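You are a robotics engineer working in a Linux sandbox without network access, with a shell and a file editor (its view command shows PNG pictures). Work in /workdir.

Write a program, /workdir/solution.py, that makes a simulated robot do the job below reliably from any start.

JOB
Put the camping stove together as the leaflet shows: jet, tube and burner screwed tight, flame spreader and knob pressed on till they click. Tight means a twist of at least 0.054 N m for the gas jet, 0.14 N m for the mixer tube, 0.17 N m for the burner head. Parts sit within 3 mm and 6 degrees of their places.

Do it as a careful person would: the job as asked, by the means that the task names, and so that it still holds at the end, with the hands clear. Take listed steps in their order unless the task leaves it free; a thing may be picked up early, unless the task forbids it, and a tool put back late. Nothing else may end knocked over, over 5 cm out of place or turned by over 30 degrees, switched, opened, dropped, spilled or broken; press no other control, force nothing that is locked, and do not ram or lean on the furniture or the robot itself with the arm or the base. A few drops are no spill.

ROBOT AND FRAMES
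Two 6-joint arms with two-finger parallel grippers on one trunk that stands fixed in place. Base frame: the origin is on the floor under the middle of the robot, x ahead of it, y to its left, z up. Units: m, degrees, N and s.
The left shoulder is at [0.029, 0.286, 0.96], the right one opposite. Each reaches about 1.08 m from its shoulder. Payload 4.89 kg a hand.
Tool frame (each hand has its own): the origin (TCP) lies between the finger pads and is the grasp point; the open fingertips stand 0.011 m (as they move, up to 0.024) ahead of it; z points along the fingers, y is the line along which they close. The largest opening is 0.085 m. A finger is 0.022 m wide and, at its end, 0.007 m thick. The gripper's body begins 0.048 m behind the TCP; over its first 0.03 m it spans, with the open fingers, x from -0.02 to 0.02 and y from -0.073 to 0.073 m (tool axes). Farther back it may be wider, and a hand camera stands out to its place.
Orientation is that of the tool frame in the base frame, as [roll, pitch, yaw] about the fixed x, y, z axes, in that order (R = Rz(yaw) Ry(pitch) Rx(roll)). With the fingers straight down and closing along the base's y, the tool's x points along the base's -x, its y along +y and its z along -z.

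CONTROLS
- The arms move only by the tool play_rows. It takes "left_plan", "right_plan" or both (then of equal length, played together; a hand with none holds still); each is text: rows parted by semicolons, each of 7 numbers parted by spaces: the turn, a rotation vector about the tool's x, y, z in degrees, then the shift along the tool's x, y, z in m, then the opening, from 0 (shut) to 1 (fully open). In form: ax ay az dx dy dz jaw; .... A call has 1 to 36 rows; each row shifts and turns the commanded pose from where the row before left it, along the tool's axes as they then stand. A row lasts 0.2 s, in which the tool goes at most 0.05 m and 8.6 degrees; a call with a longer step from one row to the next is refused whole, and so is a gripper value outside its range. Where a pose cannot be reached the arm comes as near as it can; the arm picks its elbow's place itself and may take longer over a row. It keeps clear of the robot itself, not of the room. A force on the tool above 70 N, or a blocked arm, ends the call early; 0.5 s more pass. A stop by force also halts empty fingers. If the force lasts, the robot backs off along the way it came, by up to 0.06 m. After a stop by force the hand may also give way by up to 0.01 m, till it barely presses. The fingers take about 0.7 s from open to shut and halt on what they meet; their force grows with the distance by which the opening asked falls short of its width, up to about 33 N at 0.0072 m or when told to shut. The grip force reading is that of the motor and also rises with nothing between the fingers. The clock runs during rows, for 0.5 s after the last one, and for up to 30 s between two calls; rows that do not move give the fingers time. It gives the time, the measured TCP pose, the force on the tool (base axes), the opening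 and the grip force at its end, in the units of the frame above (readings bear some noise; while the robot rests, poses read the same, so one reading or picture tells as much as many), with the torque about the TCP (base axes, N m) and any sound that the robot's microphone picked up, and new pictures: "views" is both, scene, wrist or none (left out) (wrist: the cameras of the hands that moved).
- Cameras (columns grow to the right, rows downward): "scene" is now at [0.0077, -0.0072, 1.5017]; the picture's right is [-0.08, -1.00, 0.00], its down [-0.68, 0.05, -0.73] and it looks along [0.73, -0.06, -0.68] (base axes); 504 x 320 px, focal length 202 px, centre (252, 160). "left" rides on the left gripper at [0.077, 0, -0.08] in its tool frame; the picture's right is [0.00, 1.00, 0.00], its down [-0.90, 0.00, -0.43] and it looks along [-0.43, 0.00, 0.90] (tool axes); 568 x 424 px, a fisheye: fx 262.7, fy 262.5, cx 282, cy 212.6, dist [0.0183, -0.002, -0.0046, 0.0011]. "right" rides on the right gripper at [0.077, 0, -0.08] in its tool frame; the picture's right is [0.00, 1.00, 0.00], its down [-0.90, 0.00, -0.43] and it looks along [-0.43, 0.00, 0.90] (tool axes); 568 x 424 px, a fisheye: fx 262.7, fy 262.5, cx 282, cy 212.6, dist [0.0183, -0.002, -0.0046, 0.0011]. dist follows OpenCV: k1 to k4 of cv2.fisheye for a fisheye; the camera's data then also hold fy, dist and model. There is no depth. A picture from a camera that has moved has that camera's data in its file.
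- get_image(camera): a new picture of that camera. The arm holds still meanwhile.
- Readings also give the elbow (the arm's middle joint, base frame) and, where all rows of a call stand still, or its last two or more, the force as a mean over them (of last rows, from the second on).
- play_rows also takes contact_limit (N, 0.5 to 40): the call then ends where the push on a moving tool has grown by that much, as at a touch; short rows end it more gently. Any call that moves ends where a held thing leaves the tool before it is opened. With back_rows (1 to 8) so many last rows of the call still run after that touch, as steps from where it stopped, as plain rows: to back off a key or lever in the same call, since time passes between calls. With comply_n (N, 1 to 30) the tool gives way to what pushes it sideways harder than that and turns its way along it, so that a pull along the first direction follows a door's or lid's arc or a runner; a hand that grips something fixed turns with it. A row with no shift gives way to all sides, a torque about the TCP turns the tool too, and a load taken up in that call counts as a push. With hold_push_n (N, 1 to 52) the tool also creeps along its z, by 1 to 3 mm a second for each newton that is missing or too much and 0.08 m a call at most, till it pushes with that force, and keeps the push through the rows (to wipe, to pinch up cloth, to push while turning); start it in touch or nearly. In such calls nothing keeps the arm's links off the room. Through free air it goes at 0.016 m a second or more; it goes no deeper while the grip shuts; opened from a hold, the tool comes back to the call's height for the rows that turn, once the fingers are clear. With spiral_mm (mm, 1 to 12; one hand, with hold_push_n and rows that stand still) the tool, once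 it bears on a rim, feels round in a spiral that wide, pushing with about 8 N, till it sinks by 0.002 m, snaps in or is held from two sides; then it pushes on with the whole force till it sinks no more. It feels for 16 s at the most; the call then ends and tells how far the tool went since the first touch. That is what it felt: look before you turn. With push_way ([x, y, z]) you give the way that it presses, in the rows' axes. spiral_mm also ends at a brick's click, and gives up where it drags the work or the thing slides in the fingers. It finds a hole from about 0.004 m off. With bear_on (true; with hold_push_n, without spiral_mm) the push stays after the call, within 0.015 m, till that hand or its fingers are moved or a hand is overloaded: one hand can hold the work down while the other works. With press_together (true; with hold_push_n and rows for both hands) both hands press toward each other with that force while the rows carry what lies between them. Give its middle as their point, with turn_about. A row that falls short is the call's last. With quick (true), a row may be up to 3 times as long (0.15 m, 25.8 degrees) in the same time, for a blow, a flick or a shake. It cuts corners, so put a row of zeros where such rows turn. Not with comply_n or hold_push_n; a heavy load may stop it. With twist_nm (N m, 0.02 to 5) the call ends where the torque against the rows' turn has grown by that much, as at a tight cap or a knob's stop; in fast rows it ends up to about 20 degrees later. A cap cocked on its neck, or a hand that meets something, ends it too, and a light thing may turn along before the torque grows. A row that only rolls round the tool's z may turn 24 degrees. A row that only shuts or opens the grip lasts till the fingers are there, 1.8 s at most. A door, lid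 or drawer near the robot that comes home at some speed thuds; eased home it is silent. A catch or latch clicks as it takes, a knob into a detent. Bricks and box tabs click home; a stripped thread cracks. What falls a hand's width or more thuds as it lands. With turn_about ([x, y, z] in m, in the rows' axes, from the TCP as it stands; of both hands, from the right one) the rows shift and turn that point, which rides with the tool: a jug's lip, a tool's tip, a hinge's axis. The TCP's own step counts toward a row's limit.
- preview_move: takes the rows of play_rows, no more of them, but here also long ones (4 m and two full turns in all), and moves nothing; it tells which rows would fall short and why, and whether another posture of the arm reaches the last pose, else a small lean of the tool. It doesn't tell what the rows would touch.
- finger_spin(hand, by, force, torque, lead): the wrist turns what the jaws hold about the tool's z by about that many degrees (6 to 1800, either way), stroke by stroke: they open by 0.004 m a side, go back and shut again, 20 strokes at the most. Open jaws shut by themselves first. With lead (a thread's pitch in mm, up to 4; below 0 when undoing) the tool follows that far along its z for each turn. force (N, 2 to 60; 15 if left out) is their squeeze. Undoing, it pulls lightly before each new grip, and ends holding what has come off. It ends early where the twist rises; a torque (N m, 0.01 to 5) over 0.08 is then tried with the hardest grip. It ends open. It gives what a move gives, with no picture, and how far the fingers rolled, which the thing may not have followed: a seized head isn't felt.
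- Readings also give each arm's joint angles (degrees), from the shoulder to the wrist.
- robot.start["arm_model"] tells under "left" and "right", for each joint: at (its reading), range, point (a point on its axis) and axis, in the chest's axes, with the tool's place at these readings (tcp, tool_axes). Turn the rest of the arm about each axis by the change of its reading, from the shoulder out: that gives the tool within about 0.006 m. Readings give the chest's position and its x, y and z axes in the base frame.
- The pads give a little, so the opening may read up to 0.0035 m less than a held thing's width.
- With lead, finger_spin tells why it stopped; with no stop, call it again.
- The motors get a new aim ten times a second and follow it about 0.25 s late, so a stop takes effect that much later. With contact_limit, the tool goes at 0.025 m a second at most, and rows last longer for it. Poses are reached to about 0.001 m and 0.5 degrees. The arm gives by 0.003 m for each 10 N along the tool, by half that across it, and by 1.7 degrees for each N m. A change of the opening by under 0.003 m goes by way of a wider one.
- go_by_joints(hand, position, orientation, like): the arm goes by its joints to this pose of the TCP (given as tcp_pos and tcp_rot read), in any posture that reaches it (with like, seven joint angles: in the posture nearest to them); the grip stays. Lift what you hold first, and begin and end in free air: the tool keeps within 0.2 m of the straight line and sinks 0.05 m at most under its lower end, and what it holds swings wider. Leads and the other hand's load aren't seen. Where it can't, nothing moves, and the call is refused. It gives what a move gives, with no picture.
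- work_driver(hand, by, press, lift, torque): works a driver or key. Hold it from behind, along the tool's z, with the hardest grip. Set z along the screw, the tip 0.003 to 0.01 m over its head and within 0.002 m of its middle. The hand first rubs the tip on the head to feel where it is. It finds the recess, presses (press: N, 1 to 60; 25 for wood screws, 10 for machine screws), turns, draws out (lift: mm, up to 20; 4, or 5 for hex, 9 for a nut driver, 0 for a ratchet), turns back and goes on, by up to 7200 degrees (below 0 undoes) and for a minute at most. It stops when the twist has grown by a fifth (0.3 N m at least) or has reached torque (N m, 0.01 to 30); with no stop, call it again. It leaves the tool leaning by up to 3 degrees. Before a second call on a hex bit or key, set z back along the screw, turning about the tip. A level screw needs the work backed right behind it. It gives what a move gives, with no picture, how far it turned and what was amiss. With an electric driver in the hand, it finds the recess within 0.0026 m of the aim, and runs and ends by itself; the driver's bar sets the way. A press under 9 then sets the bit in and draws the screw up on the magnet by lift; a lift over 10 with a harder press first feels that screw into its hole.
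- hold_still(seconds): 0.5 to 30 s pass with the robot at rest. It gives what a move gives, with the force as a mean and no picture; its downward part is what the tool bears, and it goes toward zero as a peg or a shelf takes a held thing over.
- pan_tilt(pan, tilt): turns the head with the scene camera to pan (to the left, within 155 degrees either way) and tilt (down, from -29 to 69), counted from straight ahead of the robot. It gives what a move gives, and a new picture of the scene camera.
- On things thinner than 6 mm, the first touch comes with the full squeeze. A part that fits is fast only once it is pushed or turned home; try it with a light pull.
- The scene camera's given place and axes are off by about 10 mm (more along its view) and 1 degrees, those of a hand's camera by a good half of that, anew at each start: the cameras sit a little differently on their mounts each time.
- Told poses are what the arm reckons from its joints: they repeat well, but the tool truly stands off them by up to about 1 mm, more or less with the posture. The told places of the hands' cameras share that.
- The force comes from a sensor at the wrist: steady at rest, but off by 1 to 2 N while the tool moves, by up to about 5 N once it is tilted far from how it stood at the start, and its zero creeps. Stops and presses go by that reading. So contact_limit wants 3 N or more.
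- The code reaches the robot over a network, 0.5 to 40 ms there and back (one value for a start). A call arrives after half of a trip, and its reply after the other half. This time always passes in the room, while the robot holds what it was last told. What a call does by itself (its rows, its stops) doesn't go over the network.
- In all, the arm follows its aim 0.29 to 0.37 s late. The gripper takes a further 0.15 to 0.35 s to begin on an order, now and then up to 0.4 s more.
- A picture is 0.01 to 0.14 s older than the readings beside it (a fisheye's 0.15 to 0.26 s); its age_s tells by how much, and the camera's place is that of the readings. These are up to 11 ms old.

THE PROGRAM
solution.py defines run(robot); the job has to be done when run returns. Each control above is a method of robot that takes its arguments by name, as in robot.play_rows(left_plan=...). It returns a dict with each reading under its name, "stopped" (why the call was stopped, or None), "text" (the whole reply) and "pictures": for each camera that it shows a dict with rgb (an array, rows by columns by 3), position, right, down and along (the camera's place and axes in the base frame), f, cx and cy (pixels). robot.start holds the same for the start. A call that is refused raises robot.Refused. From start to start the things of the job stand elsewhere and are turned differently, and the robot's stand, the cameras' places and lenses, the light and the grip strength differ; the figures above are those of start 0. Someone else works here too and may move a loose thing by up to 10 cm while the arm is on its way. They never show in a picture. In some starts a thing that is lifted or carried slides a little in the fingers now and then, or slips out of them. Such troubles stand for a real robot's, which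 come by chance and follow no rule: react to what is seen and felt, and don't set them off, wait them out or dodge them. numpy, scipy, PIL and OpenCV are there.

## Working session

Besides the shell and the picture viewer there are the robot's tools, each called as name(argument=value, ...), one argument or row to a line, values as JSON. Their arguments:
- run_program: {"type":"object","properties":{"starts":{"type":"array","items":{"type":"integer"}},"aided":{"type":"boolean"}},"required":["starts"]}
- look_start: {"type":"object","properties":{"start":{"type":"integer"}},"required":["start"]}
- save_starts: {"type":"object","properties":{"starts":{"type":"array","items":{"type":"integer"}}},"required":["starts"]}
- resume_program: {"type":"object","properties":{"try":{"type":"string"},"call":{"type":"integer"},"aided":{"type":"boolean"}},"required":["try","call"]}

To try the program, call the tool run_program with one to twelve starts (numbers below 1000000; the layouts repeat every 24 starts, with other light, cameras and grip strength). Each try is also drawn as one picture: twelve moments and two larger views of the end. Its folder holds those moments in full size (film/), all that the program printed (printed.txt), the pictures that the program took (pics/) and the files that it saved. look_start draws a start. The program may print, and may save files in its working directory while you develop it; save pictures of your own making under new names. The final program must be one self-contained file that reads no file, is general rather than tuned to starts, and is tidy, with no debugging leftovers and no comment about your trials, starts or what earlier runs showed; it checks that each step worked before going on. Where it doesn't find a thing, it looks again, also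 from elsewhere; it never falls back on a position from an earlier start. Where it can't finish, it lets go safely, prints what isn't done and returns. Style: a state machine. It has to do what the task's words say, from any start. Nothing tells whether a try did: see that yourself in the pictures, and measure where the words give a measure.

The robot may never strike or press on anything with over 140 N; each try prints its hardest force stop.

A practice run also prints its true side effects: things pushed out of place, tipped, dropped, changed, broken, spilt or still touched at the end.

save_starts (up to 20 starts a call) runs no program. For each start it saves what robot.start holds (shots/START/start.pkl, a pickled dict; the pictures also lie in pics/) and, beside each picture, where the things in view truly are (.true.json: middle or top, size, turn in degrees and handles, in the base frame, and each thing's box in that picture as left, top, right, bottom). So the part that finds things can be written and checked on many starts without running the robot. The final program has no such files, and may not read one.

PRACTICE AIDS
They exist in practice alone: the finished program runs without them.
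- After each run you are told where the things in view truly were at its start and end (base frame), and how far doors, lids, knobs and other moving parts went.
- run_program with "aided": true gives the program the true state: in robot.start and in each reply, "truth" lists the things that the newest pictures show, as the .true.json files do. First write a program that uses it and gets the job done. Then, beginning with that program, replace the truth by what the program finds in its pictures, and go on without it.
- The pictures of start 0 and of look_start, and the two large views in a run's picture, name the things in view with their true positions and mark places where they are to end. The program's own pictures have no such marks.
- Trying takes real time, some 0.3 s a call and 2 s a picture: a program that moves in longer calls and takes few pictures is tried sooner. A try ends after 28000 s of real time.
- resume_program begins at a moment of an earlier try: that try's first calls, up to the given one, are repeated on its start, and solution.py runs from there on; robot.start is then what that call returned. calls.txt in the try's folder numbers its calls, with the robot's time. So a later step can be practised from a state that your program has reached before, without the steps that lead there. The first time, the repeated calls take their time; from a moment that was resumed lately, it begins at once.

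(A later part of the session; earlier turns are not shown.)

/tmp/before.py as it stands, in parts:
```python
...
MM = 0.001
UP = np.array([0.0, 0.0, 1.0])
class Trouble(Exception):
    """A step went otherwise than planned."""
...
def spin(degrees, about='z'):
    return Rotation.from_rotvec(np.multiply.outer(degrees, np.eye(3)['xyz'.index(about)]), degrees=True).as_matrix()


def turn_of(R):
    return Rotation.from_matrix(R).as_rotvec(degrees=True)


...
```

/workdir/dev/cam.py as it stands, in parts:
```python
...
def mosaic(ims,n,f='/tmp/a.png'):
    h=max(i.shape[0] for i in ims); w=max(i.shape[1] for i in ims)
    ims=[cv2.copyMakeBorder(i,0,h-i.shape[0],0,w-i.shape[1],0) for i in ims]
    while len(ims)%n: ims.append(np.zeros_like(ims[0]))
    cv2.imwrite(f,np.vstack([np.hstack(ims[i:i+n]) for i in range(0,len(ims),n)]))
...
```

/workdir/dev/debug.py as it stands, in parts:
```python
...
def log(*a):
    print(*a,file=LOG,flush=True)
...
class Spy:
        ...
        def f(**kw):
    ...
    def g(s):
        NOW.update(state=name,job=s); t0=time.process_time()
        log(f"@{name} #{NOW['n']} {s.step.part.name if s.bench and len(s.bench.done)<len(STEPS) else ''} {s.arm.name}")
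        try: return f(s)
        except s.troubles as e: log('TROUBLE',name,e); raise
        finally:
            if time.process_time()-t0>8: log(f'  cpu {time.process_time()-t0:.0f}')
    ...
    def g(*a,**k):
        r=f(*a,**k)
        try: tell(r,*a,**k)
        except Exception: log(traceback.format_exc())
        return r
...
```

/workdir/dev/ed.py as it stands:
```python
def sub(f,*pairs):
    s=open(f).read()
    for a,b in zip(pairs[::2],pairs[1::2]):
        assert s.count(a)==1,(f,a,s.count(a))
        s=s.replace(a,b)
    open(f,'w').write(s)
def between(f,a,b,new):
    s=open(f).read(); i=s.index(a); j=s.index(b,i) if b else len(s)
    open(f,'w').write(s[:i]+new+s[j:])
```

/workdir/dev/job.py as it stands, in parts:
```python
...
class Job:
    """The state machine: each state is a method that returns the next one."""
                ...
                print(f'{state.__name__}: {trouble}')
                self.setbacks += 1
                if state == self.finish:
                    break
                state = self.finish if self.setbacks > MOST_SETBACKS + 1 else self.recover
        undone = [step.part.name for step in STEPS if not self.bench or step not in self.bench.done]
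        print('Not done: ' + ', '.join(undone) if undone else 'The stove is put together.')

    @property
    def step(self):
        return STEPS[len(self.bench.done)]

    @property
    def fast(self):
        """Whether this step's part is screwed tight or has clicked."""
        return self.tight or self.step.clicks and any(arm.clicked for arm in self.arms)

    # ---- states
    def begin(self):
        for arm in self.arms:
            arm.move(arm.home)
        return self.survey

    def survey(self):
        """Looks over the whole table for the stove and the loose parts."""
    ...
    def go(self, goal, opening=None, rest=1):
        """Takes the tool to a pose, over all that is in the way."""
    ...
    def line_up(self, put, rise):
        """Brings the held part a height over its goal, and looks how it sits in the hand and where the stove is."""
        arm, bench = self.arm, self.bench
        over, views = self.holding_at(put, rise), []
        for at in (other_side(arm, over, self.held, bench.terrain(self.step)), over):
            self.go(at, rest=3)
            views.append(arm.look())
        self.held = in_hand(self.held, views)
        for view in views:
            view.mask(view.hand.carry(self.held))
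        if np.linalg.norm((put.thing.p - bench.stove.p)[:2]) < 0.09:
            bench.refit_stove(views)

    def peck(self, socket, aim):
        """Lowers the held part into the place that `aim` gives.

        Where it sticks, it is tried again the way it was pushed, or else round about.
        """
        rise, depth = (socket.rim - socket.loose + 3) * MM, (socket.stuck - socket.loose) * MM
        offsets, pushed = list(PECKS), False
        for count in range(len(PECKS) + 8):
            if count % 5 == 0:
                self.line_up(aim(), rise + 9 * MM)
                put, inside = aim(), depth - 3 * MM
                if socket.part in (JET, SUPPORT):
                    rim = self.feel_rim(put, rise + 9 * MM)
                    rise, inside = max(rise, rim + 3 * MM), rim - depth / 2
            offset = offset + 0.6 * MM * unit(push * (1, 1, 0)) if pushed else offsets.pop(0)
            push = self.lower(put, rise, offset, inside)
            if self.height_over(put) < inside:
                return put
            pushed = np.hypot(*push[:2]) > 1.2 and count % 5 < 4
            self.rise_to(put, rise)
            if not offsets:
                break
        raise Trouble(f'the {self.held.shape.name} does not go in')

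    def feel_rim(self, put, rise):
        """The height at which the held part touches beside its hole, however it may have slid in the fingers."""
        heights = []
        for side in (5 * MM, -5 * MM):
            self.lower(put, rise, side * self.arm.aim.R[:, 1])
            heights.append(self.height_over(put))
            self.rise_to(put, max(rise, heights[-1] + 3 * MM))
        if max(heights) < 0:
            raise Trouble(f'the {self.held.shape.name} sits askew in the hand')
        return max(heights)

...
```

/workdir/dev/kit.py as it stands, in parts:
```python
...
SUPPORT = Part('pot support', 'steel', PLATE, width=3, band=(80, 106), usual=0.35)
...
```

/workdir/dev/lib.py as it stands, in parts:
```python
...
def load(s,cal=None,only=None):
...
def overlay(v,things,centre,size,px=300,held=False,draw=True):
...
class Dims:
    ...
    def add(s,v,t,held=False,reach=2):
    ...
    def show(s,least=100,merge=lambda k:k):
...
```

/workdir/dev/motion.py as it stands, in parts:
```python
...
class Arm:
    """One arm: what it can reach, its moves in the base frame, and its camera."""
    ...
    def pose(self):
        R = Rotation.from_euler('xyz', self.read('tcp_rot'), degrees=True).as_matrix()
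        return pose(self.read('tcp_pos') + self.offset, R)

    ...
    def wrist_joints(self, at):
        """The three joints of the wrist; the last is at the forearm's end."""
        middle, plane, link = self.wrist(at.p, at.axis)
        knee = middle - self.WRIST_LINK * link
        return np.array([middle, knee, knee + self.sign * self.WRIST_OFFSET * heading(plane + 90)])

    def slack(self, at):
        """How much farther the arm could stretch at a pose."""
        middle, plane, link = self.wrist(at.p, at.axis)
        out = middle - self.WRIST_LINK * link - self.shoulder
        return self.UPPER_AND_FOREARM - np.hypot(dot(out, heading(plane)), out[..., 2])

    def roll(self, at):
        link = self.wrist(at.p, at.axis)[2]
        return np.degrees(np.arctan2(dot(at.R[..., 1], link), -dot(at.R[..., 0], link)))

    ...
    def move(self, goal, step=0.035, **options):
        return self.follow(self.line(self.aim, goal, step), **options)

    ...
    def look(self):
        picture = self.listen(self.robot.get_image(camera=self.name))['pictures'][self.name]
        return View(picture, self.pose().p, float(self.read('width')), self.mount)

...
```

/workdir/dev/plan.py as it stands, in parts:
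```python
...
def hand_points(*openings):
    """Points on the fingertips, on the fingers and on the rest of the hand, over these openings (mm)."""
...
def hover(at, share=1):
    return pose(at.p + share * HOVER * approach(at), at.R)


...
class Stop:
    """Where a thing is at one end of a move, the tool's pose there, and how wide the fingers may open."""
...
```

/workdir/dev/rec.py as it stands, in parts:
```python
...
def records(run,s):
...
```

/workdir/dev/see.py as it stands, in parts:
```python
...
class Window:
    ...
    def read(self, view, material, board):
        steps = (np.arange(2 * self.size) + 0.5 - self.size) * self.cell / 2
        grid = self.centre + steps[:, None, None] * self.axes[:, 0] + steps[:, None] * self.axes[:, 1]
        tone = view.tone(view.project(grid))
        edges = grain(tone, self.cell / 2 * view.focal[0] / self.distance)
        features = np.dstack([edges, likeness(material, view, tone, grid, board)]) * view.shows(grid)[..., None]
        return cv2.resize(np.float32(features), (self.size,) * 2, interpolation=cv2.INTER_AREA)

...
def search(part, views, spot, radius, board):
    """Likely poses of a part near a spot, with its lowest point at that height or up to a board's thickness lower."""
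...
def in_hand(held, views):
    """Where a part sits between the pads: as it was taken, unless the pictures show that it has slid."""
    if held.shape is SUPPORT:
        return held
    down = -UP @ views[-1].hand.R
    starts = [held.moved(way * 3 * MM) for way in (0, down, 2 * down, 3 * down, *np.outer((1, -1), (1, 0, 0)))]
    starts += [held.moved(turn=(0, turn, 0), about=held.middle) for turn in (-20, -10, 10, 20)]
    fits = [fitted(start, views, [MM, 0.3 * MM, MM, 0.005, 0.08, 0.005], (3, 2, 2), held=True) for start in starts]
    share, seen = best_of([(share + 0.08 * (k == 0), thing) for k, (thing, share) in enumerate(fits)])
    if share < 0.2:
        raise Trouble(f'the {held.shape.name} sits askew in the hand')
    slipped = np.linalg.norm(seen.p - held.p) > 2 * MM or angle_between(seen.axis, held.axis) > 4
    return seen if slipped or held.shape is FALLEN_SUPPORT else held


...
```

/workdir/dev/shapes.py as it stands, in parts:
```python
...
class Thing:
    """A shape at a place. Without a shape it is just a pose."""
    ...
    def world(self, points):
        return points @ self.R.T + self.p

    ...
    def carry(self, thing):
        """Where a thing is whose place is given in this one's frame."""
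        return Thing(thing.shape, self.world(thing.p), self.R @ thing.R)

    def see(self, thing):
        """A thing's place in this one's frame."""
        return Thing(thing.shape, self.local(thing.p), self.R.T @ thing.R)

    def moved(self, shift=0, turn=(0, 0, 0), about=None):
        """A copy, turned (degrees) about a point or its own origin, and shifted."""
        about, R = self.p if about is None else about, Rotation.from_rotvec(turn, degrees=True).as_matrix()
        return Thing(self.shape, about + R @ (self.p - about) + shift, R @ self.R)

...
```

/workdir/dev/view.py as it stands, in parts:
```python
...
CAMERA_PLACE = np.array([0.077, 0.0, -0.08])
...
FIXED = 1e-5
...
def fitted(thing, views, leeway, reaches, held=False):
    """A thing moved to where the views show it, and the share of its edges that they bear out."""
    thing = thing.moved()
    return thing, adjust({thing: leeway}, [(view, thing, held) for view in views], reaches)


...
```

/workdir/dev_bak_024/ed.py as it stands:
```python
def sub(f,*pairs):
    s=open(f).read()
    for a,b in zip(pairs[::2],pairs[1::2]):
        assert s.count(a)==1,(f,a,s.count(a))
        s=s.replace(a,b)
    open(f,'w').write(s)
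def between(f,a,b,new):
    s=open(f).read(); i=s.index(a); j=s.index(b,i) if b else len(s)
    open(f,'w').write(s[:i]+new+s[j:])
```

```bash
cd /workdir/dev; cp -r /workdir/dev /workdir/dev_bak_026 2>/dev/null; rm -rf /workdir/dev_bak_026/ref; cat > p1.py <<'E'
from ed import *
sub('view.py','''    @property
    def eye(self):''','''    def ride_on(self, hand):
        """From now on takes the camera to sit on another hand, which stood at this pose."""
        camera = hand.see(self.hand.carry(self.mount))
        self.hand, self.mount = hand, copy(self.mount)
        self.mount.p, self.mount.R = camera.p, camera.R

    @property
    def eye(self):''')
sub('see.py','''    if held.shape is SUPPORT:
        return held
    down =''','''    down =''',
'''    fits = [fitted(start, views, [MM, 0.3 * MM, MM, 0.005, 0.08, 0.005]''',
'''    if held.shape is SUPPORT:
        starts += [held.moved((0, 0, slide * MM), (0, turn, 0), about=0)
                   for slide in range(-4, 17, 4) for turn in range(-24, 25, 2)]
    fits = [fitted(start, views, [MM, 0.3 * MM, MM, 0.005, 0.08, 0.005]''')
sub('job.py','''        self.held = in_hand(self.held, views)
        for view''','''        if self.held.shape is not SUPPORT:
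            self.held = in_hand(self.held, views)
        for view''',
'''    def peck(self, socket, aim):''','''    def show(self):
        """Has the other hand look how a support sits between the pads; their own camera has it edge on."""
        arm, other = self.arms[::self.arm.sign]
        spot, down = self.bench.board.p + (-0.15, 0, 0.1), np.diag([-1, 1, -1])
        self.go(pose(spot + (0, 0.029 * arm.sign, 0.034), spin(-40 * arm.sign, 'x') @ down))
        other.move(pose(spot + (0, -0.073 * arm.sign, 0.13), spin(90 * arm.sign) @ down), rest=3)
        view = other.look()
        other.move(other.home)
        view.ride_on(arm.pose())
        self.held = in_hand(self.held, [view])

    def peck(self, socket, aim):''',
'''            if count % 5 == 0:
                self.line_up(''','''            if count % 5 == 0:
                if self.held.shape is SUPPORT and (count or self.setbacks):
                    self.show()
                self.line_up(''',
'''                    rim = self.feel_rim(put, rise + 9 * MM)
''','''                    rim = self.feel_rim(put, rise + 9 * MM)
                    if rim < depth - 4 * MM:
                        raise Trouble(f'the {self.held.shape.name} sits askew in the hand')
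''',
'''        if max(heights) < 0:
            raise Trouble(f'the {self.held.shape.name} sits askew in the hand')
        return max(heights)''','''        return max(heights)''')
E
python p1.py; cat > e11.py <<'E'

def run(robot):
    """supports only; each first grasp is secretly turned and high"""
    global STEPS
    j=Job(Spy(robot)); j.begin(); j.survey(); b=j.bench
    rng=np.random.default_rng(int(abs(robot.start['left_tcp_pos'][0]*1e5+robot.start['right_tcp_pos'][1]*1e6)))
    b.fixtures+=[t for t in b.loose.values() if t.shape.round]; b.loose={k:t for k,t in b.loose.items() if not t.shape.round}
    STEPS=STEPS[-3:]
    pick=Job.pick; seen=set()
    def bad(s):
        r=pick(s)
        if s.held and s.held.shape is SUPPORT and s.step not in seen:
            seen.add(s.step)
            # really turn it: believe the nominal grasp while the true one is another
            s.held=s.nominal
        return r
    take=Job.take
    def badtake(s,stop):
        if stop.thing.shape is SUPPORT and s.step not in seen:
            s.nominal=stop.at.see(stop.thing)
            a=rng.choice([-1,1])*rng.uniform(3,10); up=rng.uniform(1,7)*MM
            at=stop.at.moved(up*UP,stop.at.R[:,1]*a)
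            if s.arm.slack(hover(at))<.004: at=stop.at.moved(up*UP,-stop.at.R[:,1]*a); a=-a
            log('  FAKE',a,up*1000,'true held',at.see(stop.thing).p*1000,'nominal',s.nominal.p*1000)
            s.arm.move(hover(at)); stop=Stop(stop.thing,at,stop.opening)
        take(s,stop)
    bad.__name__='pick'; Job.pick=bad; Job.take=badtake
    j.begin=j.choose; j.run(); log('END')
E
cat debug.py e11.py > x.py; sh build.sh x.py; export OMP_NUM_THREADS=1 OPENBLAS_NUM_THREADS=1; cat > g3.py <<'E'
from rec import *
import types
start=pickle.load(open('/workdir/shots/0/start.pkl','rb'))
rb=types.SimpleNamespace(start=start)
arms=[Arm(rb,'left'),Arm(rb,'right')]
for bx,by in product((.774,.874),(-.15,.05)):
  for sg in (1,-1):
    arm,other=arms[::sg]
    spot,down=np.array([bx,by,.751])+(-.15,0,.1),np.diag([-1,1,-1])
    a=pose(spot + (0, 0.029 * arm.sign, 0.034), spin(-40 * arm.sign, 'x') @ down)
    o=pose(spot + (0, -0.073 * arm.sign, 0.13), spin(90 * arm.sign) @ down)
    A=a.world(np.vstack(hand_points(3))); O=o.world(np.vstack(hand_points(85)))
    from scipy.spatial import cKDTree
    print(bx,by,arm.name,'axis',a.axis,'roll %.0f %.0f'%(arm.roll(a),other.roll(o)),'slack %.2f %.2f'%(arm.slack(a),other.slack(o)),'gap %.3f'%cKDTree(A).query(O)[0].min(),'joints %.3f'%np.linalg.norm(arm.wrist_joints(a)[:,None]-other.wrist_joints(o),axis=-1).min(),'cam',o.world(CAMERA_PLACE)-spot,'wall',arm.wrist_joints(a)[2,1]-by,other.wrist_joints(o)[2,1]-by)
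E
python g3.py
```

```text
2139 ../solution.py
0.774 -0.15 left axis [ 0.   -0.64 -0.77] roll -29 -84 slack 0.24 0.27 gap 0.094 joints 0.299 cam [ 0.   -0.15  0.21] wall 0.3450608532327074 -0.21715681135505063
0.774 -0.15 right axis [ 0.    0.64 -0.77] roll -6 59 slack 0.35 0.13 gap 0.094 joints 0.299 cam [0.   0.15 0.21] wall -0.3093221380877835 0.23950140274086706
0.774 0.05 left axis [ 0.   -0.64 -0.77] roll -7 -66 slack 0.33 0.18 gap 0.094 joints 0.299 cam [ 0.   -0.15  0.21] wall 0.3269506889118154 -0.23612100431811228
0.774 0.05 right axis [ 0.    0.64 -0.77] roll 19 74 slack 0.29 0.23 gap 0.094 joints 0.299 cam [0.   0.15 0.21] wall -0.3388717958073428 0.22905132856160132
0.874 -0.15 left axis [ 0.   -0.64 -0.77] roll -26 -85 slack 0.15 0.18 gap 0.094 joints 0.299 cam [ 0.   -0.15  0.21] wall 0.34340879847396144 -0.21577330684186938
0.874 -0.15 right axis [ 0.    0.64 -0.77] roll -5 62 slack 0.25 0.05 gap 0.094 joints 0.299 cam [0.   0.15 0.21] wall -0.3107767094565743 0.23813456041720063
0.874 0.05 left axis [ 0.   -0.64 -0.77] roll -6 -69 slack 0.23 0.10 gap 0.094 joints 0.299 cam [ 0.   -0.15  0.21] wall 0.3257806853337096 -0.23391894941445351
0.874 0.05 right axis [ 0.    0.64 -0.77] roll 16 77 slack 0.20 0.15 gap 0.094 joints 0.299 cam [0.   0.15 0.21] wall -0.3367320044797172 0.22667368605317711
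```

run_program(
  starts=[2,11,4,19,0,8],
  aided=true,
)

```text
start 2: the program ran to its end; ended at 759 s after 411 calls; force stops 0; side effects: none; picture: runs/027_start2/film.png
truly, at the start (base frame, m): pot support middle [0.932, -0.261, 0.805], turned -180.0 degrees; pot support middle [0.932, -0.313, 0.805], turned -180.0 degrees; priming dish middle [0.887, 0.059, 0.755], turned 180.0 degrees; wick ring middle [0.716, -0.105, 0.745], turned -145.0 degrees; air collar middle [0.713, 0.044, 0.747], turned 73.0 degrees; wind guard middle [0.727, -0.023, 0.755], turned 106.0 degrees; gas jet middle [0.99, 0.06, 0.76], turned 151.0 degrees; mixer tube middle [0.855, -0.266, 0.774], turned -106.0 degrees; burner head middle [0.727, -0.322, 0.755], turned -10.0 degrees; flame spreader middle [0.824, -0.389, 0.751], turned 140.0 degrees; valve knob middle [1.003, -0.189, 0.76], turned -164.0 degrees
truly, at the end (base frame, m): pot support middle [0.926, -0.098, 0.816], turned 0.0 degrees; pot support middle [0.858, -0.06, 0.816], turned 120.0 degrees; pot support middle [0.858, -0.14, 0.816], turned -120.0 degrees; priming dish middle [0.887, 0.059, 0.755], turned 180.0 degrees; wick ring middle [0.716, -0.105, 0.745], turned -145.0 degrees; air collar middle [0.713, 0.044, 0.747], turned 73.0 degrees; wind guard middle [0.727, -0.023, 0.755], turned 105.0 degrees; gas jet middle [0.99, 0.06, 0.76], turned 151.0 degrees; mixer tube middle [0.855, -0.266, 0.774], turned -106.0 degrees; burner head middle [0.727, -0.322, 0.755], turned -10.0 degrees; flame spreader middle [0.824, -0.389, 0.751], turned 140.0 degrees; valve knob middle [1.003, -0.189, 0.76], turned -164.0 degrees; door middle [0.25, -0.772, 0.999], turned to 0.0 degrees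 (shut 0.0, open 100.0)
truly, parts that move: door turns from 0 (shut) to 100 (open) degrees: 0 at the start, 0 to 0 on the way, 0 at the end
insert: the pot support sits askew in the hand
The stove is put together.

start 11: the program ran to its end; ended at 609 s after 334 calls; force stops 0; side effects: none; picture: runs/027_start11/film.png
truly, at the start (base frame, m): pot support middle [0.882, -0.211, 0.805], turned 180.0 degrees; pot support middle [0.882, -0.263, 0.805], turned 180.0 degrees; pot support middle [0.882, -0.315, 0.805], turned 180.0 degrees; priming dish middle [0.721, 0.027, 0.755], turned 136.0 degrees; wick ring middle [0.675, -0.123, 0.745], turned 138.0 degrees; air collar middle [0.834, 0.067, 0.758], turned 0.0 degrees; wind guard middle [0.9, 0.025, 0.76], turned -90.0 degrees; gas jet middle [0.748, 0.181, 0.749], turned 30.0 degrees; mixer tube middle [0.846, 0.183, 0.763], turned -51.0 degrees; burner head middle [0.804, -0.214, 0.766], turned 26.0 degrees; flame spreader middle [0.811, -0.393, 0.751], turned 154.0 degrees; valve knob middle [0.721, -0.344, 0.76], turned 107.0 degrees; stove base middle [0.824, -0.1, 0.77], turned -90.0 degrees; stove kit board middle [0.825, -0.1, 0.754], turned -90.0 degrees
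truly, at the end (base frame, m): pot support middle [0.806, -0.061, 0.816], turned 120.0 degrees; pot support middle [0.877, -0.099, 0.816], turned 0.0 degrees; pot support middle [0.809, -0.14, 0.816], turned -120.0 degrees; priming dish middle [0.721, 0.027, 0.755], turned 136.0 degrees; wick ring middle [0.675, -0.123, 0.745], turned 138.0 degrees; air collar middle [0.834, 0.067, 0.758], turned 0.0 degrees; wind guard middle [0.9, 0.025, 0.76], turned -90.0 degrees; gas jet middle [0.748, 0.181, 0.749], turned 30.0 degrees; mixer tube middle [0.846, 0.183, 0.763], turned -51.0 degrees; burner head middle [0.804, -0.214, 0.766], turned 26.0 degrees; flame spreader middle [0.811, -0.393, 0.751], turned 154.0 degrees; valve knob middle [0.721, -0.344, 0.76], turned 107.0 degrees
pick: right arm: stopped in row 5 (right hand): the held thing left the tool; the commanded pose is now the measured one
The stove is put together.

start 4: the program ran to its end; ended at 805 s after 447 calls; force stops 0; side effects: none; picture: runs/027_start4/film.png
truly, at the start (base frame, m): pot support middle [0.932, -0.111, 0.805], turned 180.0 degrees; pot support middle [0.932, -0.163, 0.805], turned 180.0 degrees; pot support middle [0.932, -0.215, 0.805], turned 180.0 degrees; priming dish middle [0.752, 0.049, 0.755], turned -98.0 degrees; wick ring middle [0.946, 0.335, 0.745], turned 109.0 degrees; air collar middle [1.032, 0.258, 0.747], turned -162.0 degrees; wind guard middle [0.739, 0.154, 0.758], turned -147.0 degrees; gas jet middle [0.99, 0.177, 0.76], turned 63.0 degrees; mixer tube middle [0.731, -0.14, 0.763], turned 118.0 degrees; burner head middle [0.718, -0.047, 0.755], turned -31.0 degrees; flame spreader middle [0.764, -0.219, 0.762], turned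 -169.0 degrees; valve knob middle [0.873, -0.11, 0.76], turned 2.0 degrees
truly, at the end (base frame, m): pot support middle [0.858, 0.04, 0.816], turned 120.0 degrees; pot support middle [0.926, 0.002, 0.816], turned 0.0 degrees; pot support middle [0.858, -0.041, 0.816], turned -120.0 degrees; priming dish middle [0.752, 0.049, 0.755], turned -98.0 degrees; wick ring middle [0.946, 0.335, 0.745], turned 109.0 degrees; air collar middle [1.032, 0.258, 0.747], turned -162.0 degrees; wind guard middle [0.738, 0.154, 0.757], turned -148.0 degrees; gas jet middle [0.99, 0.177, 0.76], turned 63.0 degrees; mixer tube middle [0.731, -0.14, 0.763], turned 118.0 degrees; burner head middle [0.718, -0.047, 0.755], turned -31.0 degrees; flame spreader middle [0.764, -0.219, 0.762], turned -169.0 degrees; valve knob middle [0.873, -0.11, 0.76], turned 2.0 degrees; door middle [0.25, -0.672, 0.999], turned to 0.0 degrees (shut 0.0, open 100.0)
truly, parts that move: door turns from 0 (shut) to 100 (open) degrees: 0 at the start, 0 to 0 on the way, 0 at the end
set_down: right arm: out of reach
The stove is put together.

start 19: the program ran to its end; ended at 541 s after 323 calls; force stops 0; side effects: none; picture: runs/027_start19/film.png
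truly, at the start (base frame, m): pot support middle [0.882, -0.111, 0.805], turned 180.0 degrees; pot support middle [0.882, -0.163, 0.805], turned 180.0 degrees; pot support middle [0.882, -0.215, 0.805], turned 180.0 degrees; priming dish middle [0.886, 0.167, 0.755], turned -125.0 degrees; wick ring middle [0.64, -0.121, 0.745], turned -24.0 degrees; air collar middle [0.673, 0.147, 0.747], turned -22.0 degrees; wind guard middle [0.932, 0.279, 0.749], turned -47.0 degrees; gas jet middle [0.724, 0.175, 0.76], turned -13.0 degrees; mixer tube middle [0.701, 0.074, 0.774], turned 54.0 degrees; burner head middle [0.786, -0.122, 0.766], turned -132.0 degrees; flame spreader middle [0.821, -0.295, 0.751], turned 95.0 degrees; valve knob middle [0.736, -0.196, 0.76], turned 81.0 degrees; stove base middle [0.824, 0.0, 0.77], turned -90.0 degrees; stove kit board middle [0.825, 0.0, 0.754], turned -90.0 degrees
truly, at the end (base frame, m): pot support middle [0.807, -0.039, 0.816], turned -120.0 degrees; pot support middle [0.81, 0.04, 0.816], turned 120.0 degrees; pot support middle [0.877, 0.0, 0.816], turned 0.0 degrees; priming dish middle [0.886, 0.167, 0.755], turned -125.0 degrees; wick ring middle [0.64, -0.121, 0.745], turned -24.0 degrees; air collar middle [0.673, 0.147, 0.747], turned -22.0 degrees; wind guard middle [0.932, 0.279, 0.749], turned -47.0 degrees; gas jet middle [0.724, 0.175, 0.76], turned -13.0 degrees; mixer tube middle [0.701, 0.074, 0.774], turned 54.0 degrees; burner head middle [0.786, -0.122, 0.766], turned -131.0 degrees; flame spreader middle [0.821, -0.295, 0.751], turned 95.0 degrees; valve knob middle [0.736, -0.196, 0.76], turned 81.0 degrees; door middle [0.2, -0.672, 0.999], turned to 0.0 degrees (shut 0.0, open 100.0)
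truly, parts that move: door turns from 0 (shut) to 100 (open) degrees: 0 at the start, 0 to 0 on the way, 0 at the end
The stove is put together.

start 0: the program ran to its end; ended at 885 s after 483 calls; force stops 0; side effects: none; picture: runs/027_start0/film.png
truly, at the start (base frame, m): pot support middle [0.882, -0.211, 0.805], turned 180.0 degrees; pot support middle [0.882, -0.263, 0.805], turned 180.0 degrees; pot support middle [0.882, -0.315, 0.805], turned 180.0 degrees; priming dish middle [0.793, 0.156, 0.753], turned 67.0 degrees; wick ring middle [0.67, -0.133, 0.745], turned 20.0 degrees; air collar middle [0.69, 0.171, 0.747], turned 141.0 degrees; wind guard middle [0.9, 0.025, 0.76], turned -90.0 degrees; gas jet middle [0.963, 0.158, 0.749], turned 46.0 degrees; mixer tube middle [0.908, 0.096, 0.774], turned -161.0 degrees; burner head middle [0.704, -0.329, 0.766], turned -50.0 degrees; flame spreader middle [0.794, -0.411, 0.751], turned -36.0 degrees; valve knob middle [0.942, -0.36, 0.754], turned -176.0 degrees; stove base middle [0.824, -0.1, 0.77], turned -90.0 degrees
truly, at the end (base frame, m): pot support middle [0.876, -0.099, 0.816], turned 0.0 degrees; pot support middle [0.806, -0.139, 0.816], turned -120.0 degrees; pot support middle [0.808, -0.06, 0.816], turned 120.0 degrees; priming dish middle [0.793, 0.156, 0.753], turned 67.0 degrees; wick ring middle [0.67, -0.133, 0.745], turned 20.0 degrees; air collar middle [0.69, 0.171, 0.747], turned 141.0 degrees; wind guard middle [0.9, 0.025, 0.76], turned -90.0 degrees; gas jet middle [0.963, 0.158, 0.749], turned 46.0 degrees; mixer tube middle [0.908, 0.096, 0.774], turned -161.0 degrees; burner head middle [0.704, -0.329, 0.766], turned -50.0 degrees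; flame spreader middle [0.794, -0.411, 0.751], turned -36.0 degrees; valve knob middle [0.942, -0.361, 0.754], turned -176.0 degrees
insert: the pot support sits askew in the hand
insert: the pot support sits askew in the hand
The stove is put together.

start 8: the program ran to its end; ended at 838 s after 454 calls; force stops 0; side effects: none; picture: runs/027_start8/film.png
truly, at the start (base frame, m): pot support middle [0.932, -0.211, 0.805], turned 180.0 degrees; pot support middle [0.932, -0.263, 0.805], turned 180.0 degrees; pot support middle [0.932, -0.315, 0.805], turned 180.0 degrees; priming dish middle [0.817, 0.233, 0.744], turned -107.0 degrees; wick ring middle [0.717, -0.081, 0.745], turned 123.0 degrees; air collar middle [0.962, 0.199, 0.747], turned 165.0 degrees; wind guard middle [0.809, 0.027, 0.76], turned -3.0 degrees; gas jet middle [0.863, 0.053, 0.76], turned -115.0 degrees; mixer tube middle [0.703, 0.089, 0.763], turned 175.0 degrees; burner head middle [0.914, -0.406, 0.755], turned 18.0 degrees; flame spreader middle [0.821, -0.397, 0.751], turned 111.0 degrees; valve knob middle [0.863, -0.261, 0.76], turned 58.0 degrees
truly, at the end (base frame, m): pot support middle [0.927, -0.104, 0.816], turned 0.0 degrees; pot support middle [0.86, -0.062, 0.816], turned 120.0 degrees; pot support middle [0.859, -0.141, 0.816], turned -120.0 degrees; priming dish middle [0.817, 0.233, 0.744], turned -107.0 degrees; wick ring middle [0.717, -0.081, 0.745], turned 123.0 degrees; air collar middle [0.962, 0.199, 0.747], turned 165.0 degrees; wind guard middle [0.809, 0.027, 0.76], turned -3.0 degrees; gas jet middle [0.863, 0.053, 0.76], turned -115.0 degrees; mixer tube middle [0.703, 0.089, 0.763], turned 175.0 degrees; burner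 head middle [0.914, -0.406, 0.755], turned 18.0 degrees; flame spreader middle [0.821, -0.397, 0.751], turned 111.0 degrees; valve knob middle [0.863, -0.261, 0.76], turned 58.0 degrees; door middle [0.25, -0.772, 0.999], turned to 0.0 degrees (shut 0.0, open 100.0)
truly, parts that move: door turns from 0 (shut) to 100 (open) degrees: 0 at the start, 0 to 0 on the way, 0 at the end
insert: the pot support sits askew in the hand
insert: the pot support sits askew in the hand
The stove is put together.
```

```bash
cd /workdir; for s in 2 11 4 19 0 8; do echo "== $s"; grep -E 'FAKE|SLID|TROUBLE|^@(insert|set_down|recover)|LOWER' runs/027_start$s/log.txt | sed -E 's/LOWER pot support offset \[([^]]*)\] miss \[([^]]*)\].*/L \2/' | awk '/^  L/{printf "%s ", $4; next} {print ""; printf "%s ", substr($0,1,170)}'; echo; done
```

```text
== 2

  FAKE -9.750115650719152 3.848227419597031 true held [  3.92   0.11 102.34] nominal [-12.94  -0.    97.72] 
@insert #48 pot support right 1.81 2.1 
TROUBLE insert the pot support sits askew in the hand 
@recover #64 pot support right 
  SLID [19.14  0.01  4.77] [ 0.01 10.87  0.02] now [733.44 -96.07 847.14] 40 [[0.734, -0.097, 0.848], 40] 19.65 19.75 19.55 19.75 1.58 
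@insert #157 pot support right 21.04 20.84 -0.06 
@insert #201 pot support right 20.47 20.36 -0.44 
  FAKE -5.848342671407783 4.936601635429244 true held [ 11.17   0.16 108.99] nominal [ -0.     0.   104.62] 
@insert #247 pot support right 25.15 25.05 24.95 24.85 24.95 24.85 24.85 
  SLID [11.29 -0.02  4.19] [ 0.02  6.07 -0.  ] now [731.72 -93.38 841.61] 40 [[0.732, -0.094, 0.842], 40] 20.47 20.57 -0.43 
  FAKE 7.08916082205341 6.179926104298328 true held [-13.7    0.3  109.95] nominal [  0.    -0.   104.62] 
@insert #338 pot support right 26.45 26.45 26.55 26.65 26.85 26.45 26.55 
  SLID [-7.03 -0.01  9.14] [ 0.04 -3.52  0.  ] now [740.25 -90.94 839.85] 40 [[0.741, -0.091, 0.84], 40] 21.14 21.24 0.24 
== 11

  FAKE -3.989072289831658 3.4057121371153896 true held [  7.52  -0.09 107.77] nominal [ -0.     0.   104.62] 
@insert #48 pot support right 24.16 24.16 23.66 23.76 23.66 23.66 23.76 
  SLID [ 6.82 -0.02  3.72] [ 0.02  3.6  -0.01] now [683.33 -93.79 841.43] 40 [[0.683, -0.094, 0.842], 40] 20.6 20.5 -0.4 
  FAKE 3.547469239156856 2.762455274735953 true held [ -6.65  -0.05 107.18] nominal [ -0.     0.   104.62] 
TROUBLE pick right arm: stopped in row 5 (right hand): the held thing left the tool; the commanded pose is now the measured one 
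@recover #146 pot support right 
  FAKE -6.240573021470415 4.39220754465707 true held [ 11.85  -0.11 108.37] nominal [  0.     0.   104.62] 
@insert #200 pot support right 
  SLID [14.35  0.   14.47] [-0.01  9.5   0.  ] now [681.56 -85.42 832.73] 41 [[0.684, -0.093, 0.842], 41] 20.91 20.9 20.71 20.68 -0.04 
  FAKE -5.817324170294424 4.73419118959324 true held [ 11.08  -0.15 108.79] nominal [  0.    -0.   104.62] 
@insert #258 pot support right 27.68 27.78 27.58 27.38 27.48 27.28 26.98 
  SLID [14.14 -0.05  6.29] [-0.02  7.38  0.  ] now [680.5  -90.88 839.97] 40 [[0.681, -0.091, 0.84], 40] 20.63 20.43 -0.27 
== 4

  FAKE -6.248742315559868 4.975061357272101 true held [ 11.93  -0.11 108.95] nominal [ -0.     0.   104.62] 
@set_down #46 pot support right 21.88 21.78 21.59 21.78 21.78 21.68 21.78 
  SLID [11.8  -0.01  3.88] [ 0.03  5.73 -0.  ] now [731.5    5.91 840.5 ] 40 [[0.732, 0.005, 0.841], 40] 
TROUBLE set_down right arm: out of reach 
@recover #102 pot support right 17.94 17.67 -0.35 
@set_down #179 pot support right 17.69 17.69 -0.41 
@insert #219 pot support right 
  SLID [-3.59 -0.03  3.53] [-0.05 -3.15  0.  ] now [700.82   0.54 847.7 ] 43 [[0.701, 0.001, 0.848], 43] 20.99 21.09 0.26 
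  FAKE -6.4381666589182345 3.8053853674446607 true held [61.48 -0.1  87.38] nominal [49.28 -0.   90.49] 
@insert #272 pot support left 25.72 25.72 25.48 25.62 25.52 25.67 25.41 
  SLID [11.95  0.02 -3.59] [ 0.02  7.42 -0.01] now [707.07  -4.25 844.53] 54 [[0.706, -0.004, 0.844], 54] 21.86 21.86 0.62 
  FAKE -5.533003583630583 5.579501375608097 true held [ 10.62  -0.14 109.69] nominal [  0.    -0.   104.62] 
@insert #369 pot support right 30.45 30.65 30.35 30.15 30.25 30.15 30.35 
  SLID [10.44  0.03  8.14] [ 0.04  4.92 -0.01] now [731.02   9.27 838.76] 40 [[0.731, 0.009, 0.838], 40] 21.9 21.9 22. 0.9 
== 19

  FAKE 3.277482679471098 4.538990344297096 true held [-19.74  -0.11 107.26] nominal [-12.94   0.   103.72] 
@insert #47 pot support right 25.09 25.29 24.79 24.99 25.09 24.69 24.69 
  SLID [-6.31  0.03  3.41] [-0.01 -2.96 -0.  ] now [695.76   3.8  845.59] 41 [[0.696, 0.004, 0.845], 41] 20.89 20.68 17.18 -0.51 
  FAKE -3.0317568471094702 5.257366711962674 true held [  5.82  -0.15 109.72] nominal [  0.     0.   104.62] 
@insert #148 pot support right 25.87 25.97 25.17 25.47 25.57 25.67 25.27 
  SLID [7.2  0.02 4.47] [-0.    3.29 -0.  ] now [682.99   7.41 842.14] 40 [[0.683, 0.007, 0.842], 40] 21.44 21.44 0.44 
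  FAKE 4.965859117358375 3.4736219167085953 true held [ -9.36  -0.1  107.69] nominal [  0.    -0.   104.62] 
@insert #240 pot support right 24.26 24.36 24.26 24.26 24.17 24.46 23.96 
  SLID [-9.74 -0.02  2.69] [-0.03 -5.22  0.01] now [690.85   4.76 844.97] 40 [[0.691, 0.005, 0.846], 40] 21.07 21.27 -0.03 
== 0

  FAKE -9.351842664711583 4.481096543763017 true held [ 17.73  -0.13 107.65] nominal [  0.    -0.   104.62] 
@insert #48 pot support right 3.52 3.43 
TROUBLE insert the pot support sits askew in the hand 
@recover #62 pot support right 
  SLID [17.23  0.01  3.2 ] [ 0.06  9.09 -0.  ] now [679.15 -91.7  842.17] 41 [[0.679, -0.091, 0.842], 41] 23.66 23.66 23.36 22.59 5.66 
@insert #156 pot support right 20.8 20.89 -0.3 
  FAKE -7.0260775179072805 2.3688820440351295 true held [ 13.09  -0.05 106.19] nominal [  0.    -0.   104.62] 
@insert #201 pot support right 1.45 1.55 
TROUBLE insert the pot support sits askew in the hand 
@recover #217 pot support right 
  SLID [15.34 -0.01  1.7 ] [-0.01  7.81  0.02] now [680.32 -93.57 844.4 ] 41 [[0.68, -0.093, 0.844], 41] 23.25 22.97 22.95 22.87 22.65 22.87 23.15 
  SLID [-2.6   0.07  5.94] [ 0.08 -1.26 -0.01] now [680.97 -91.43 839.6 ] 41 [[0.68, -0.091, 0.839], 40] 17.4 17.52 -0.7 
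@insert #348 pot support right 
  SLID [-0.24 -1.89  3.64] [ 0. -1. -0.] now [662.86 -96.93 844.71] 51 [[0.663, -0.096, 0.846], 51] -1.09 19.89 -1.03 
  FAKE 6.965181639071922 6.081292458601144 true held [-13.41  -0.28 109.88] nominal [ -0.    -0.   104.62] 
@insert #400 pot support right 30.56 30.75 30.65 30.76 30.45 30.65 30.55 
  SLID [-11.83   0.05   8.85] [ 0.04 -5.57 -0.  ] now [694.48 -91.52 840.37] 40 [[0.694, -0.091, 0.84], 40] 21.66 21.56 0.36 
== 8

  FAKE -5.064631530808672 6.553739988138415 true held [  9.86  -0.16 110.74] nominal [  0.     0.   104.62] 
@insert #46 pot support right 30.94 31.04 30.94 30.54 30.74 30.54 30.94 
  SLID [8.88 0.03 9.39] [ 0.05  5.47 -0.01] now [733.45 -89.38 837.85] 40 [[0.733, -0.089, 0.838], 40] 21.66 21.46 0.64 
@insert #130 pot support right 20.76 20.85 -0.34 
  FAKE -8.902492031359568 3.905232998858239 true held [ 16.83  -0.08 107.22] nominal [ -0.     0.   104.62] 
@insert #174 pot support right 3.06 3.06 
TROUBLE insert the pot support sits askew in the hand 
@recover #190 pot support right 
  SLID [15.74 -0.03  2.6 ] [-0.01  9.07 -0.  ] now [730.08 -92.74 843.56] 41 [[0.73, -0.093, 0.843], 41] 18.75 18.47 0.54 
@insert #271 pot support right 21.55 21.57 20.56 21.2 0.65 
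  FAKE -9.937345409138027 6.038304448825142 true held [ 19.12  -0.17 109.  ] nominal [ -0.     0.   104.62] 
@insert #328 pot support right 5.61 5.61 
TROUBLE insert the pot support sits askew in the hand 
@recover #341 pot support right 
  SLID [19.6  -0.05  5.14] [-0.03 10.18  0.  ] now [727.86 -92.46 840.62] 41 [[0.727, -0.092, 0.841], 41] 17.58 17.68 -0.45 
@insert #421 pot support right 20.79 20.73 -0.55 
```

```bash
cd /workdir/dev; export OMP_NUM_THREADS=1 OPENBLAS_NUM_THREADS=1; cat > p1.py <<'E'
from ed import *
sub('see.py','''    if held.shape is SUPPORT:
        starts += [held.moved((0, 0, slide * MM), (0, turn, 0), about=0)
                   for slide in range(-4, 17, 4) for turn in range(-24, 25, 2)]
    fits = [fitted(start, views, [MM, 0.3 * MM, MM, 0.005, 0.08, 0.005], (3, 2, 2), held=True) for start in starts]
''','''    leeway = [MM, 0.3 * MM, MM, 0.005, 0.08, 0.005]
    if held.shape is SUPPORT:
        leeway = [2 * MM, FIXED, 2 * MM, FIXED, 0.08, FIXED]
        starts += [held.moved((0, 0, slide * MM), (0, turn, 0), about=0)
                   for slide in range(-4, 17, 4) for turn in range(-24, 25, 2)]
    fits = [fitted(start, views, leeway, (3, 2, 2), held=True) for start in starts]
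''')
E
python p1.py; cat > g4.py <<'E'
from rec import *
import re
ims=[]
for s in 2,11,4,19,0,8:
  R=records(27,s); L=open(f'/workdir/runs/027_start{s}/log.txt').read().split('\n')
  for r in R:
    if r['held'] and r['width']>.08:
        v=view(r); h=Thing(SUPPORT,*r['held'])
        hand='R' if r['hand']=='left' else 'L'
        l=[l for l in L if (m:=re.match(r'  #(\d+) '+hand,l)) and int(m[1])<r['n']][-1]
        p=np.array(eval(re.search(r' p=(\S+)',l)[1])); e=eval(re.search(r' r=(\S+)',l)[1])
        v.ride_on(pose(p,Rotation.from_euler('xyz',e,degrees=True).as_matrix()))
        t0=time.time(); f=in_hand(h,[v]); sh=fitted(f,[v],[1e-5]*6,(2,),held=True)[1]
        sup=[t['centre'] for t in r['truth'] if t['name']=='pot support']; m=v.hand.carry(f).world(np.array([.012,0,.054]))
        print(s,r['n'],(f.p-h.p)*1000,turn_of(f.R@h.R.T)[1].round(1),'share %.2f'%sh,(min(sup,key=lambda c:np.linalg.norm(c-m))-m)*1000 if sup else None,'%.1fs'%(time.time()-t0))
        if s in(11,0): ims.append(overlay(v,[f],f.middle,.16,px=330,held=True))
mosaic(ims,4)
E
python g4.py
```

```text
2 70 [18.76  0.    4.84] 10.8 share 0.46 [ 0.53 -0.94  0.79] 1.6s
2 160 [0. 0. 0.] 0.0 share 0.30 [ 1.04 -1.17 -0.17] 1.5s
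2 204 [0. 0. 0.] 0.0 share 0.33 [-0.35 -0.19 -0.27] 1.6s
2 293 [11.1  -0.    4.34] 6.1 share 0.45 [ 0.3  -0.73  0.41] 1.6s
2 383 [-7.3  -0.    9.39] -3.5 share 0.41 [ 0.74 -1.21  0.25] 1.6s
11 97 [ 6.84 -0.    3.95] 3.6 share 0.47 [-0.34 -0.35  0.35] 1.1s
11 203 [13.76 -0.   11.92] 9.4 share 0.33 [ 1.95 -5.91  6.88] 1.1s
11 303 [14.14 -0.    6.41] 7.4 share 0.47 [ 0.48 -0.24 -0.32] 1.4s
4 99 [11.71 -0.    4.19] 5.8 share 0.52 [ 0.53 -0.82  0.85] 1.1s
4 107 [0. 0. 0.] 0.0 share 0.34 [ 1.07 -0.96  0.24] 1.2s
4 184 [0. 0. 0.] 0.0 share 0.32 [-0.22 -0.32  0.76] 1.1s
4 222 [-3.82  0.    3.56] -3.2 share 0.52 [0.15 0.65 0.37] 1.1s
4 319 [12.03  0.   -3.26] 7.3 share 0.26 [-1.1   0.17 -0.44] 1.1s
4 413 [10.26  0.    8.51] 4.9 share 0.55 [ 0.01 -0.17 -0.34] 1.7s
19 96 [-6.29  0.    3.68] -2.9 share 0.43 [ 0.25 -0.13 -0.89] 1.6s
19 195 [7.18 0.   4.66] 3.3 share 0.43 [ 0.  -0.7 -0.5] 1.2s
19 289 [-9.79 -0.    2.68] -5.3 share 0.40 [0.16 0.02 0.47] 1.1s
0 67 [17.07  0.    3.08] 9.1 share 0.48 [-0.1   1.1   0.38] 1.2s
0 159 [0. 0. 0.] 0.0 share 0.31 [-1.03  0.53  0.09] 1.3s
0 222 [15.21 -0.    1.36] 7.9 share 0.52 [-0.31  0.03 -0.04] 1.2s
0 272 [-2.76  0.    6.  ] -1.3 share 0.46 [-0.88  0.78  0.14] 1.2s
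0 351 [-0.55 -0.    3.16] -1.0 share 0.43 [0.04 0.08 0.31] 0.9s
0 451 [-12.11   0.     8.89] -5.7 share 0.40 [-0.48  0.83  0.31] 1.0s
8 94 [ 9.44 -0.   10.58] 5.5 share 0.44 [-0.33  0.21  0.78] 1.6s
8 195 [16.21 -0.    3.16] 9.1 share 0.46 [-0.08 -0.13  0.52] 1.6s
8 274 [0. 0. 0.] 0.0 share 0.28 [-0.75 -0.25 -0.39] 1.6s
8 346 [20.08 -0.    5.61] 10.3 share 0.50 [0.13 0.62 0.37] 1.6s
8 424 [0. 0. 0.] 0.0 share 0.12 [ 1.05  1.16 -1.64] 1.6s
```

View /tmp/a.png

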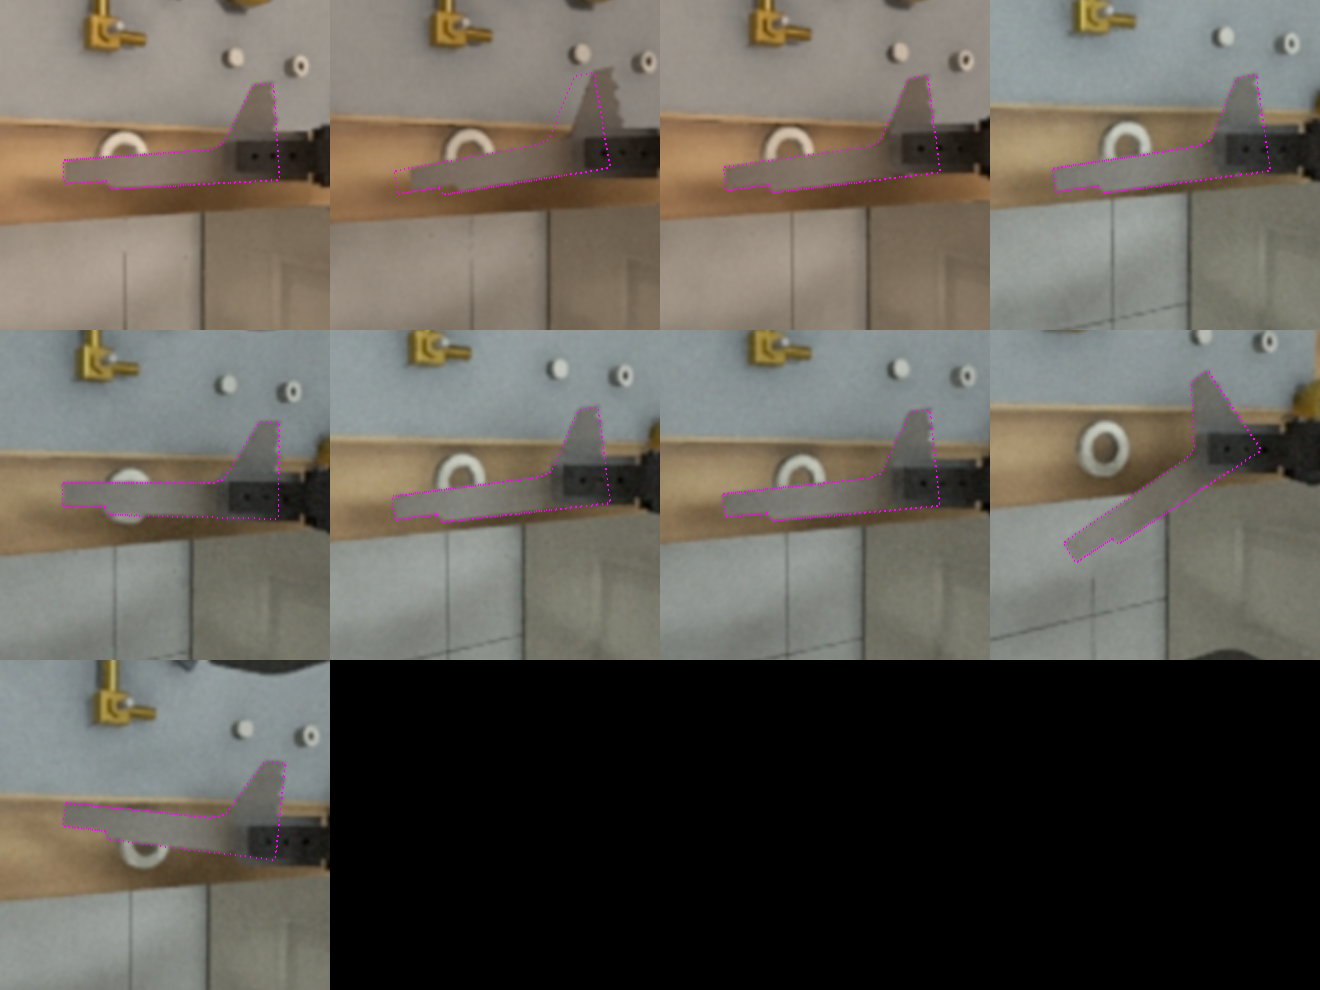

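```bash
cd /workdir/dev; export OMP_NUM_THREADS=1 OPENBLAS_NUM_THREADS=1; cat > g5.py <<'E'
from rec import *
import re
ims=[]
for s,n in (11,203),(8,424),(4,319),(8,274):
  R=records(27,s); L=open(f'/workdir/runs/027_start{s}/log.txt').read().split('\n')
  for r in R:
    if r['n']==n:
        v=view(r); h=Thing(SUPPORT,*r['held'])
        hand='R' if r['hand']=='left' else 'L'
        l=[l for l in L if (m:=re.match(r'  #(\d+) '+hand,l)) and int(m[1])<r['n']][-1]
        p=np.array(eval(re.search(r' p=(\S+)',l)[1])); e=eval(re.search(r' r=(\S+)',l)[1])
        v.ride_on(pose(p,Rotation.from_euler('xyz',e,degrees=True).as_matrix()))
        st=[held.moved((0, 0, slide * MM), (0, turn, 0), about=0) for held in [h] for slide in range(-4, 17, 2) for turn in range(-24, 25, 1)]
        fits=sorted([fitted(x,[v],[2*MM,FIXED,2*MM,FIXED,.08,FIXED],(3,2,2),held=True) for x in st],key=lambda f:-f[1])
        seen=[]
        for f,sh in fits:
            if all(np.linalg.norm(f.p-g.p)>.002 for g in seen) and len(seen)<4:
                seen.append(f); print(s,n,(f.p-h.p)*1000,turn_of(f.R@h.R.T)[1].round(1),'%.2f'%sh)
        ims+= [overlay(v,[fits[0][0]],f.middle,.15,px=600,held=True,draw=s!=11)]
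mosaic(ims,2)
E
python g5.py
```

```text
11 203 [13.76 -0.   11.92] 9.4 0.33
11 203 [14.28  0.   14.55] 9.4 0.33
11 203 [-10.12   0.    -4.52] -4.2 0.26
11 203 [-10.87   0.     6.85] -4.2 0.25
8 424 [ 0.28 -0.   -0.53] 3.2 0.44
8 424 [2.35 0.   2.4 ] 3.2 0.34
8 424 [ 4.04 -0.    4.93] 3.1 0.33
8 424 [ 5.55 -0.    7.09] 3.1 0.32
4 319 [12.03  0.   -3.26] 7.3 0.26
4 319 [ 9.57  0.   -6.4 ] 7.5 0.21
4 319 [13.63  0.   -1.61] 7.6 0.21
4 319 [15.5   0.    0.57] 7.7 0.20
8 274 [-0.8  -0.   -0.46] -0.0 0.43
8 274 [ 0.99 -0.    2.03] -0.0 0.33
8 274 [-2.59  0.   -2.94] -0.1 0.32
8 274 [ 3.69 -0.    5.48] 0.2 0.31
```

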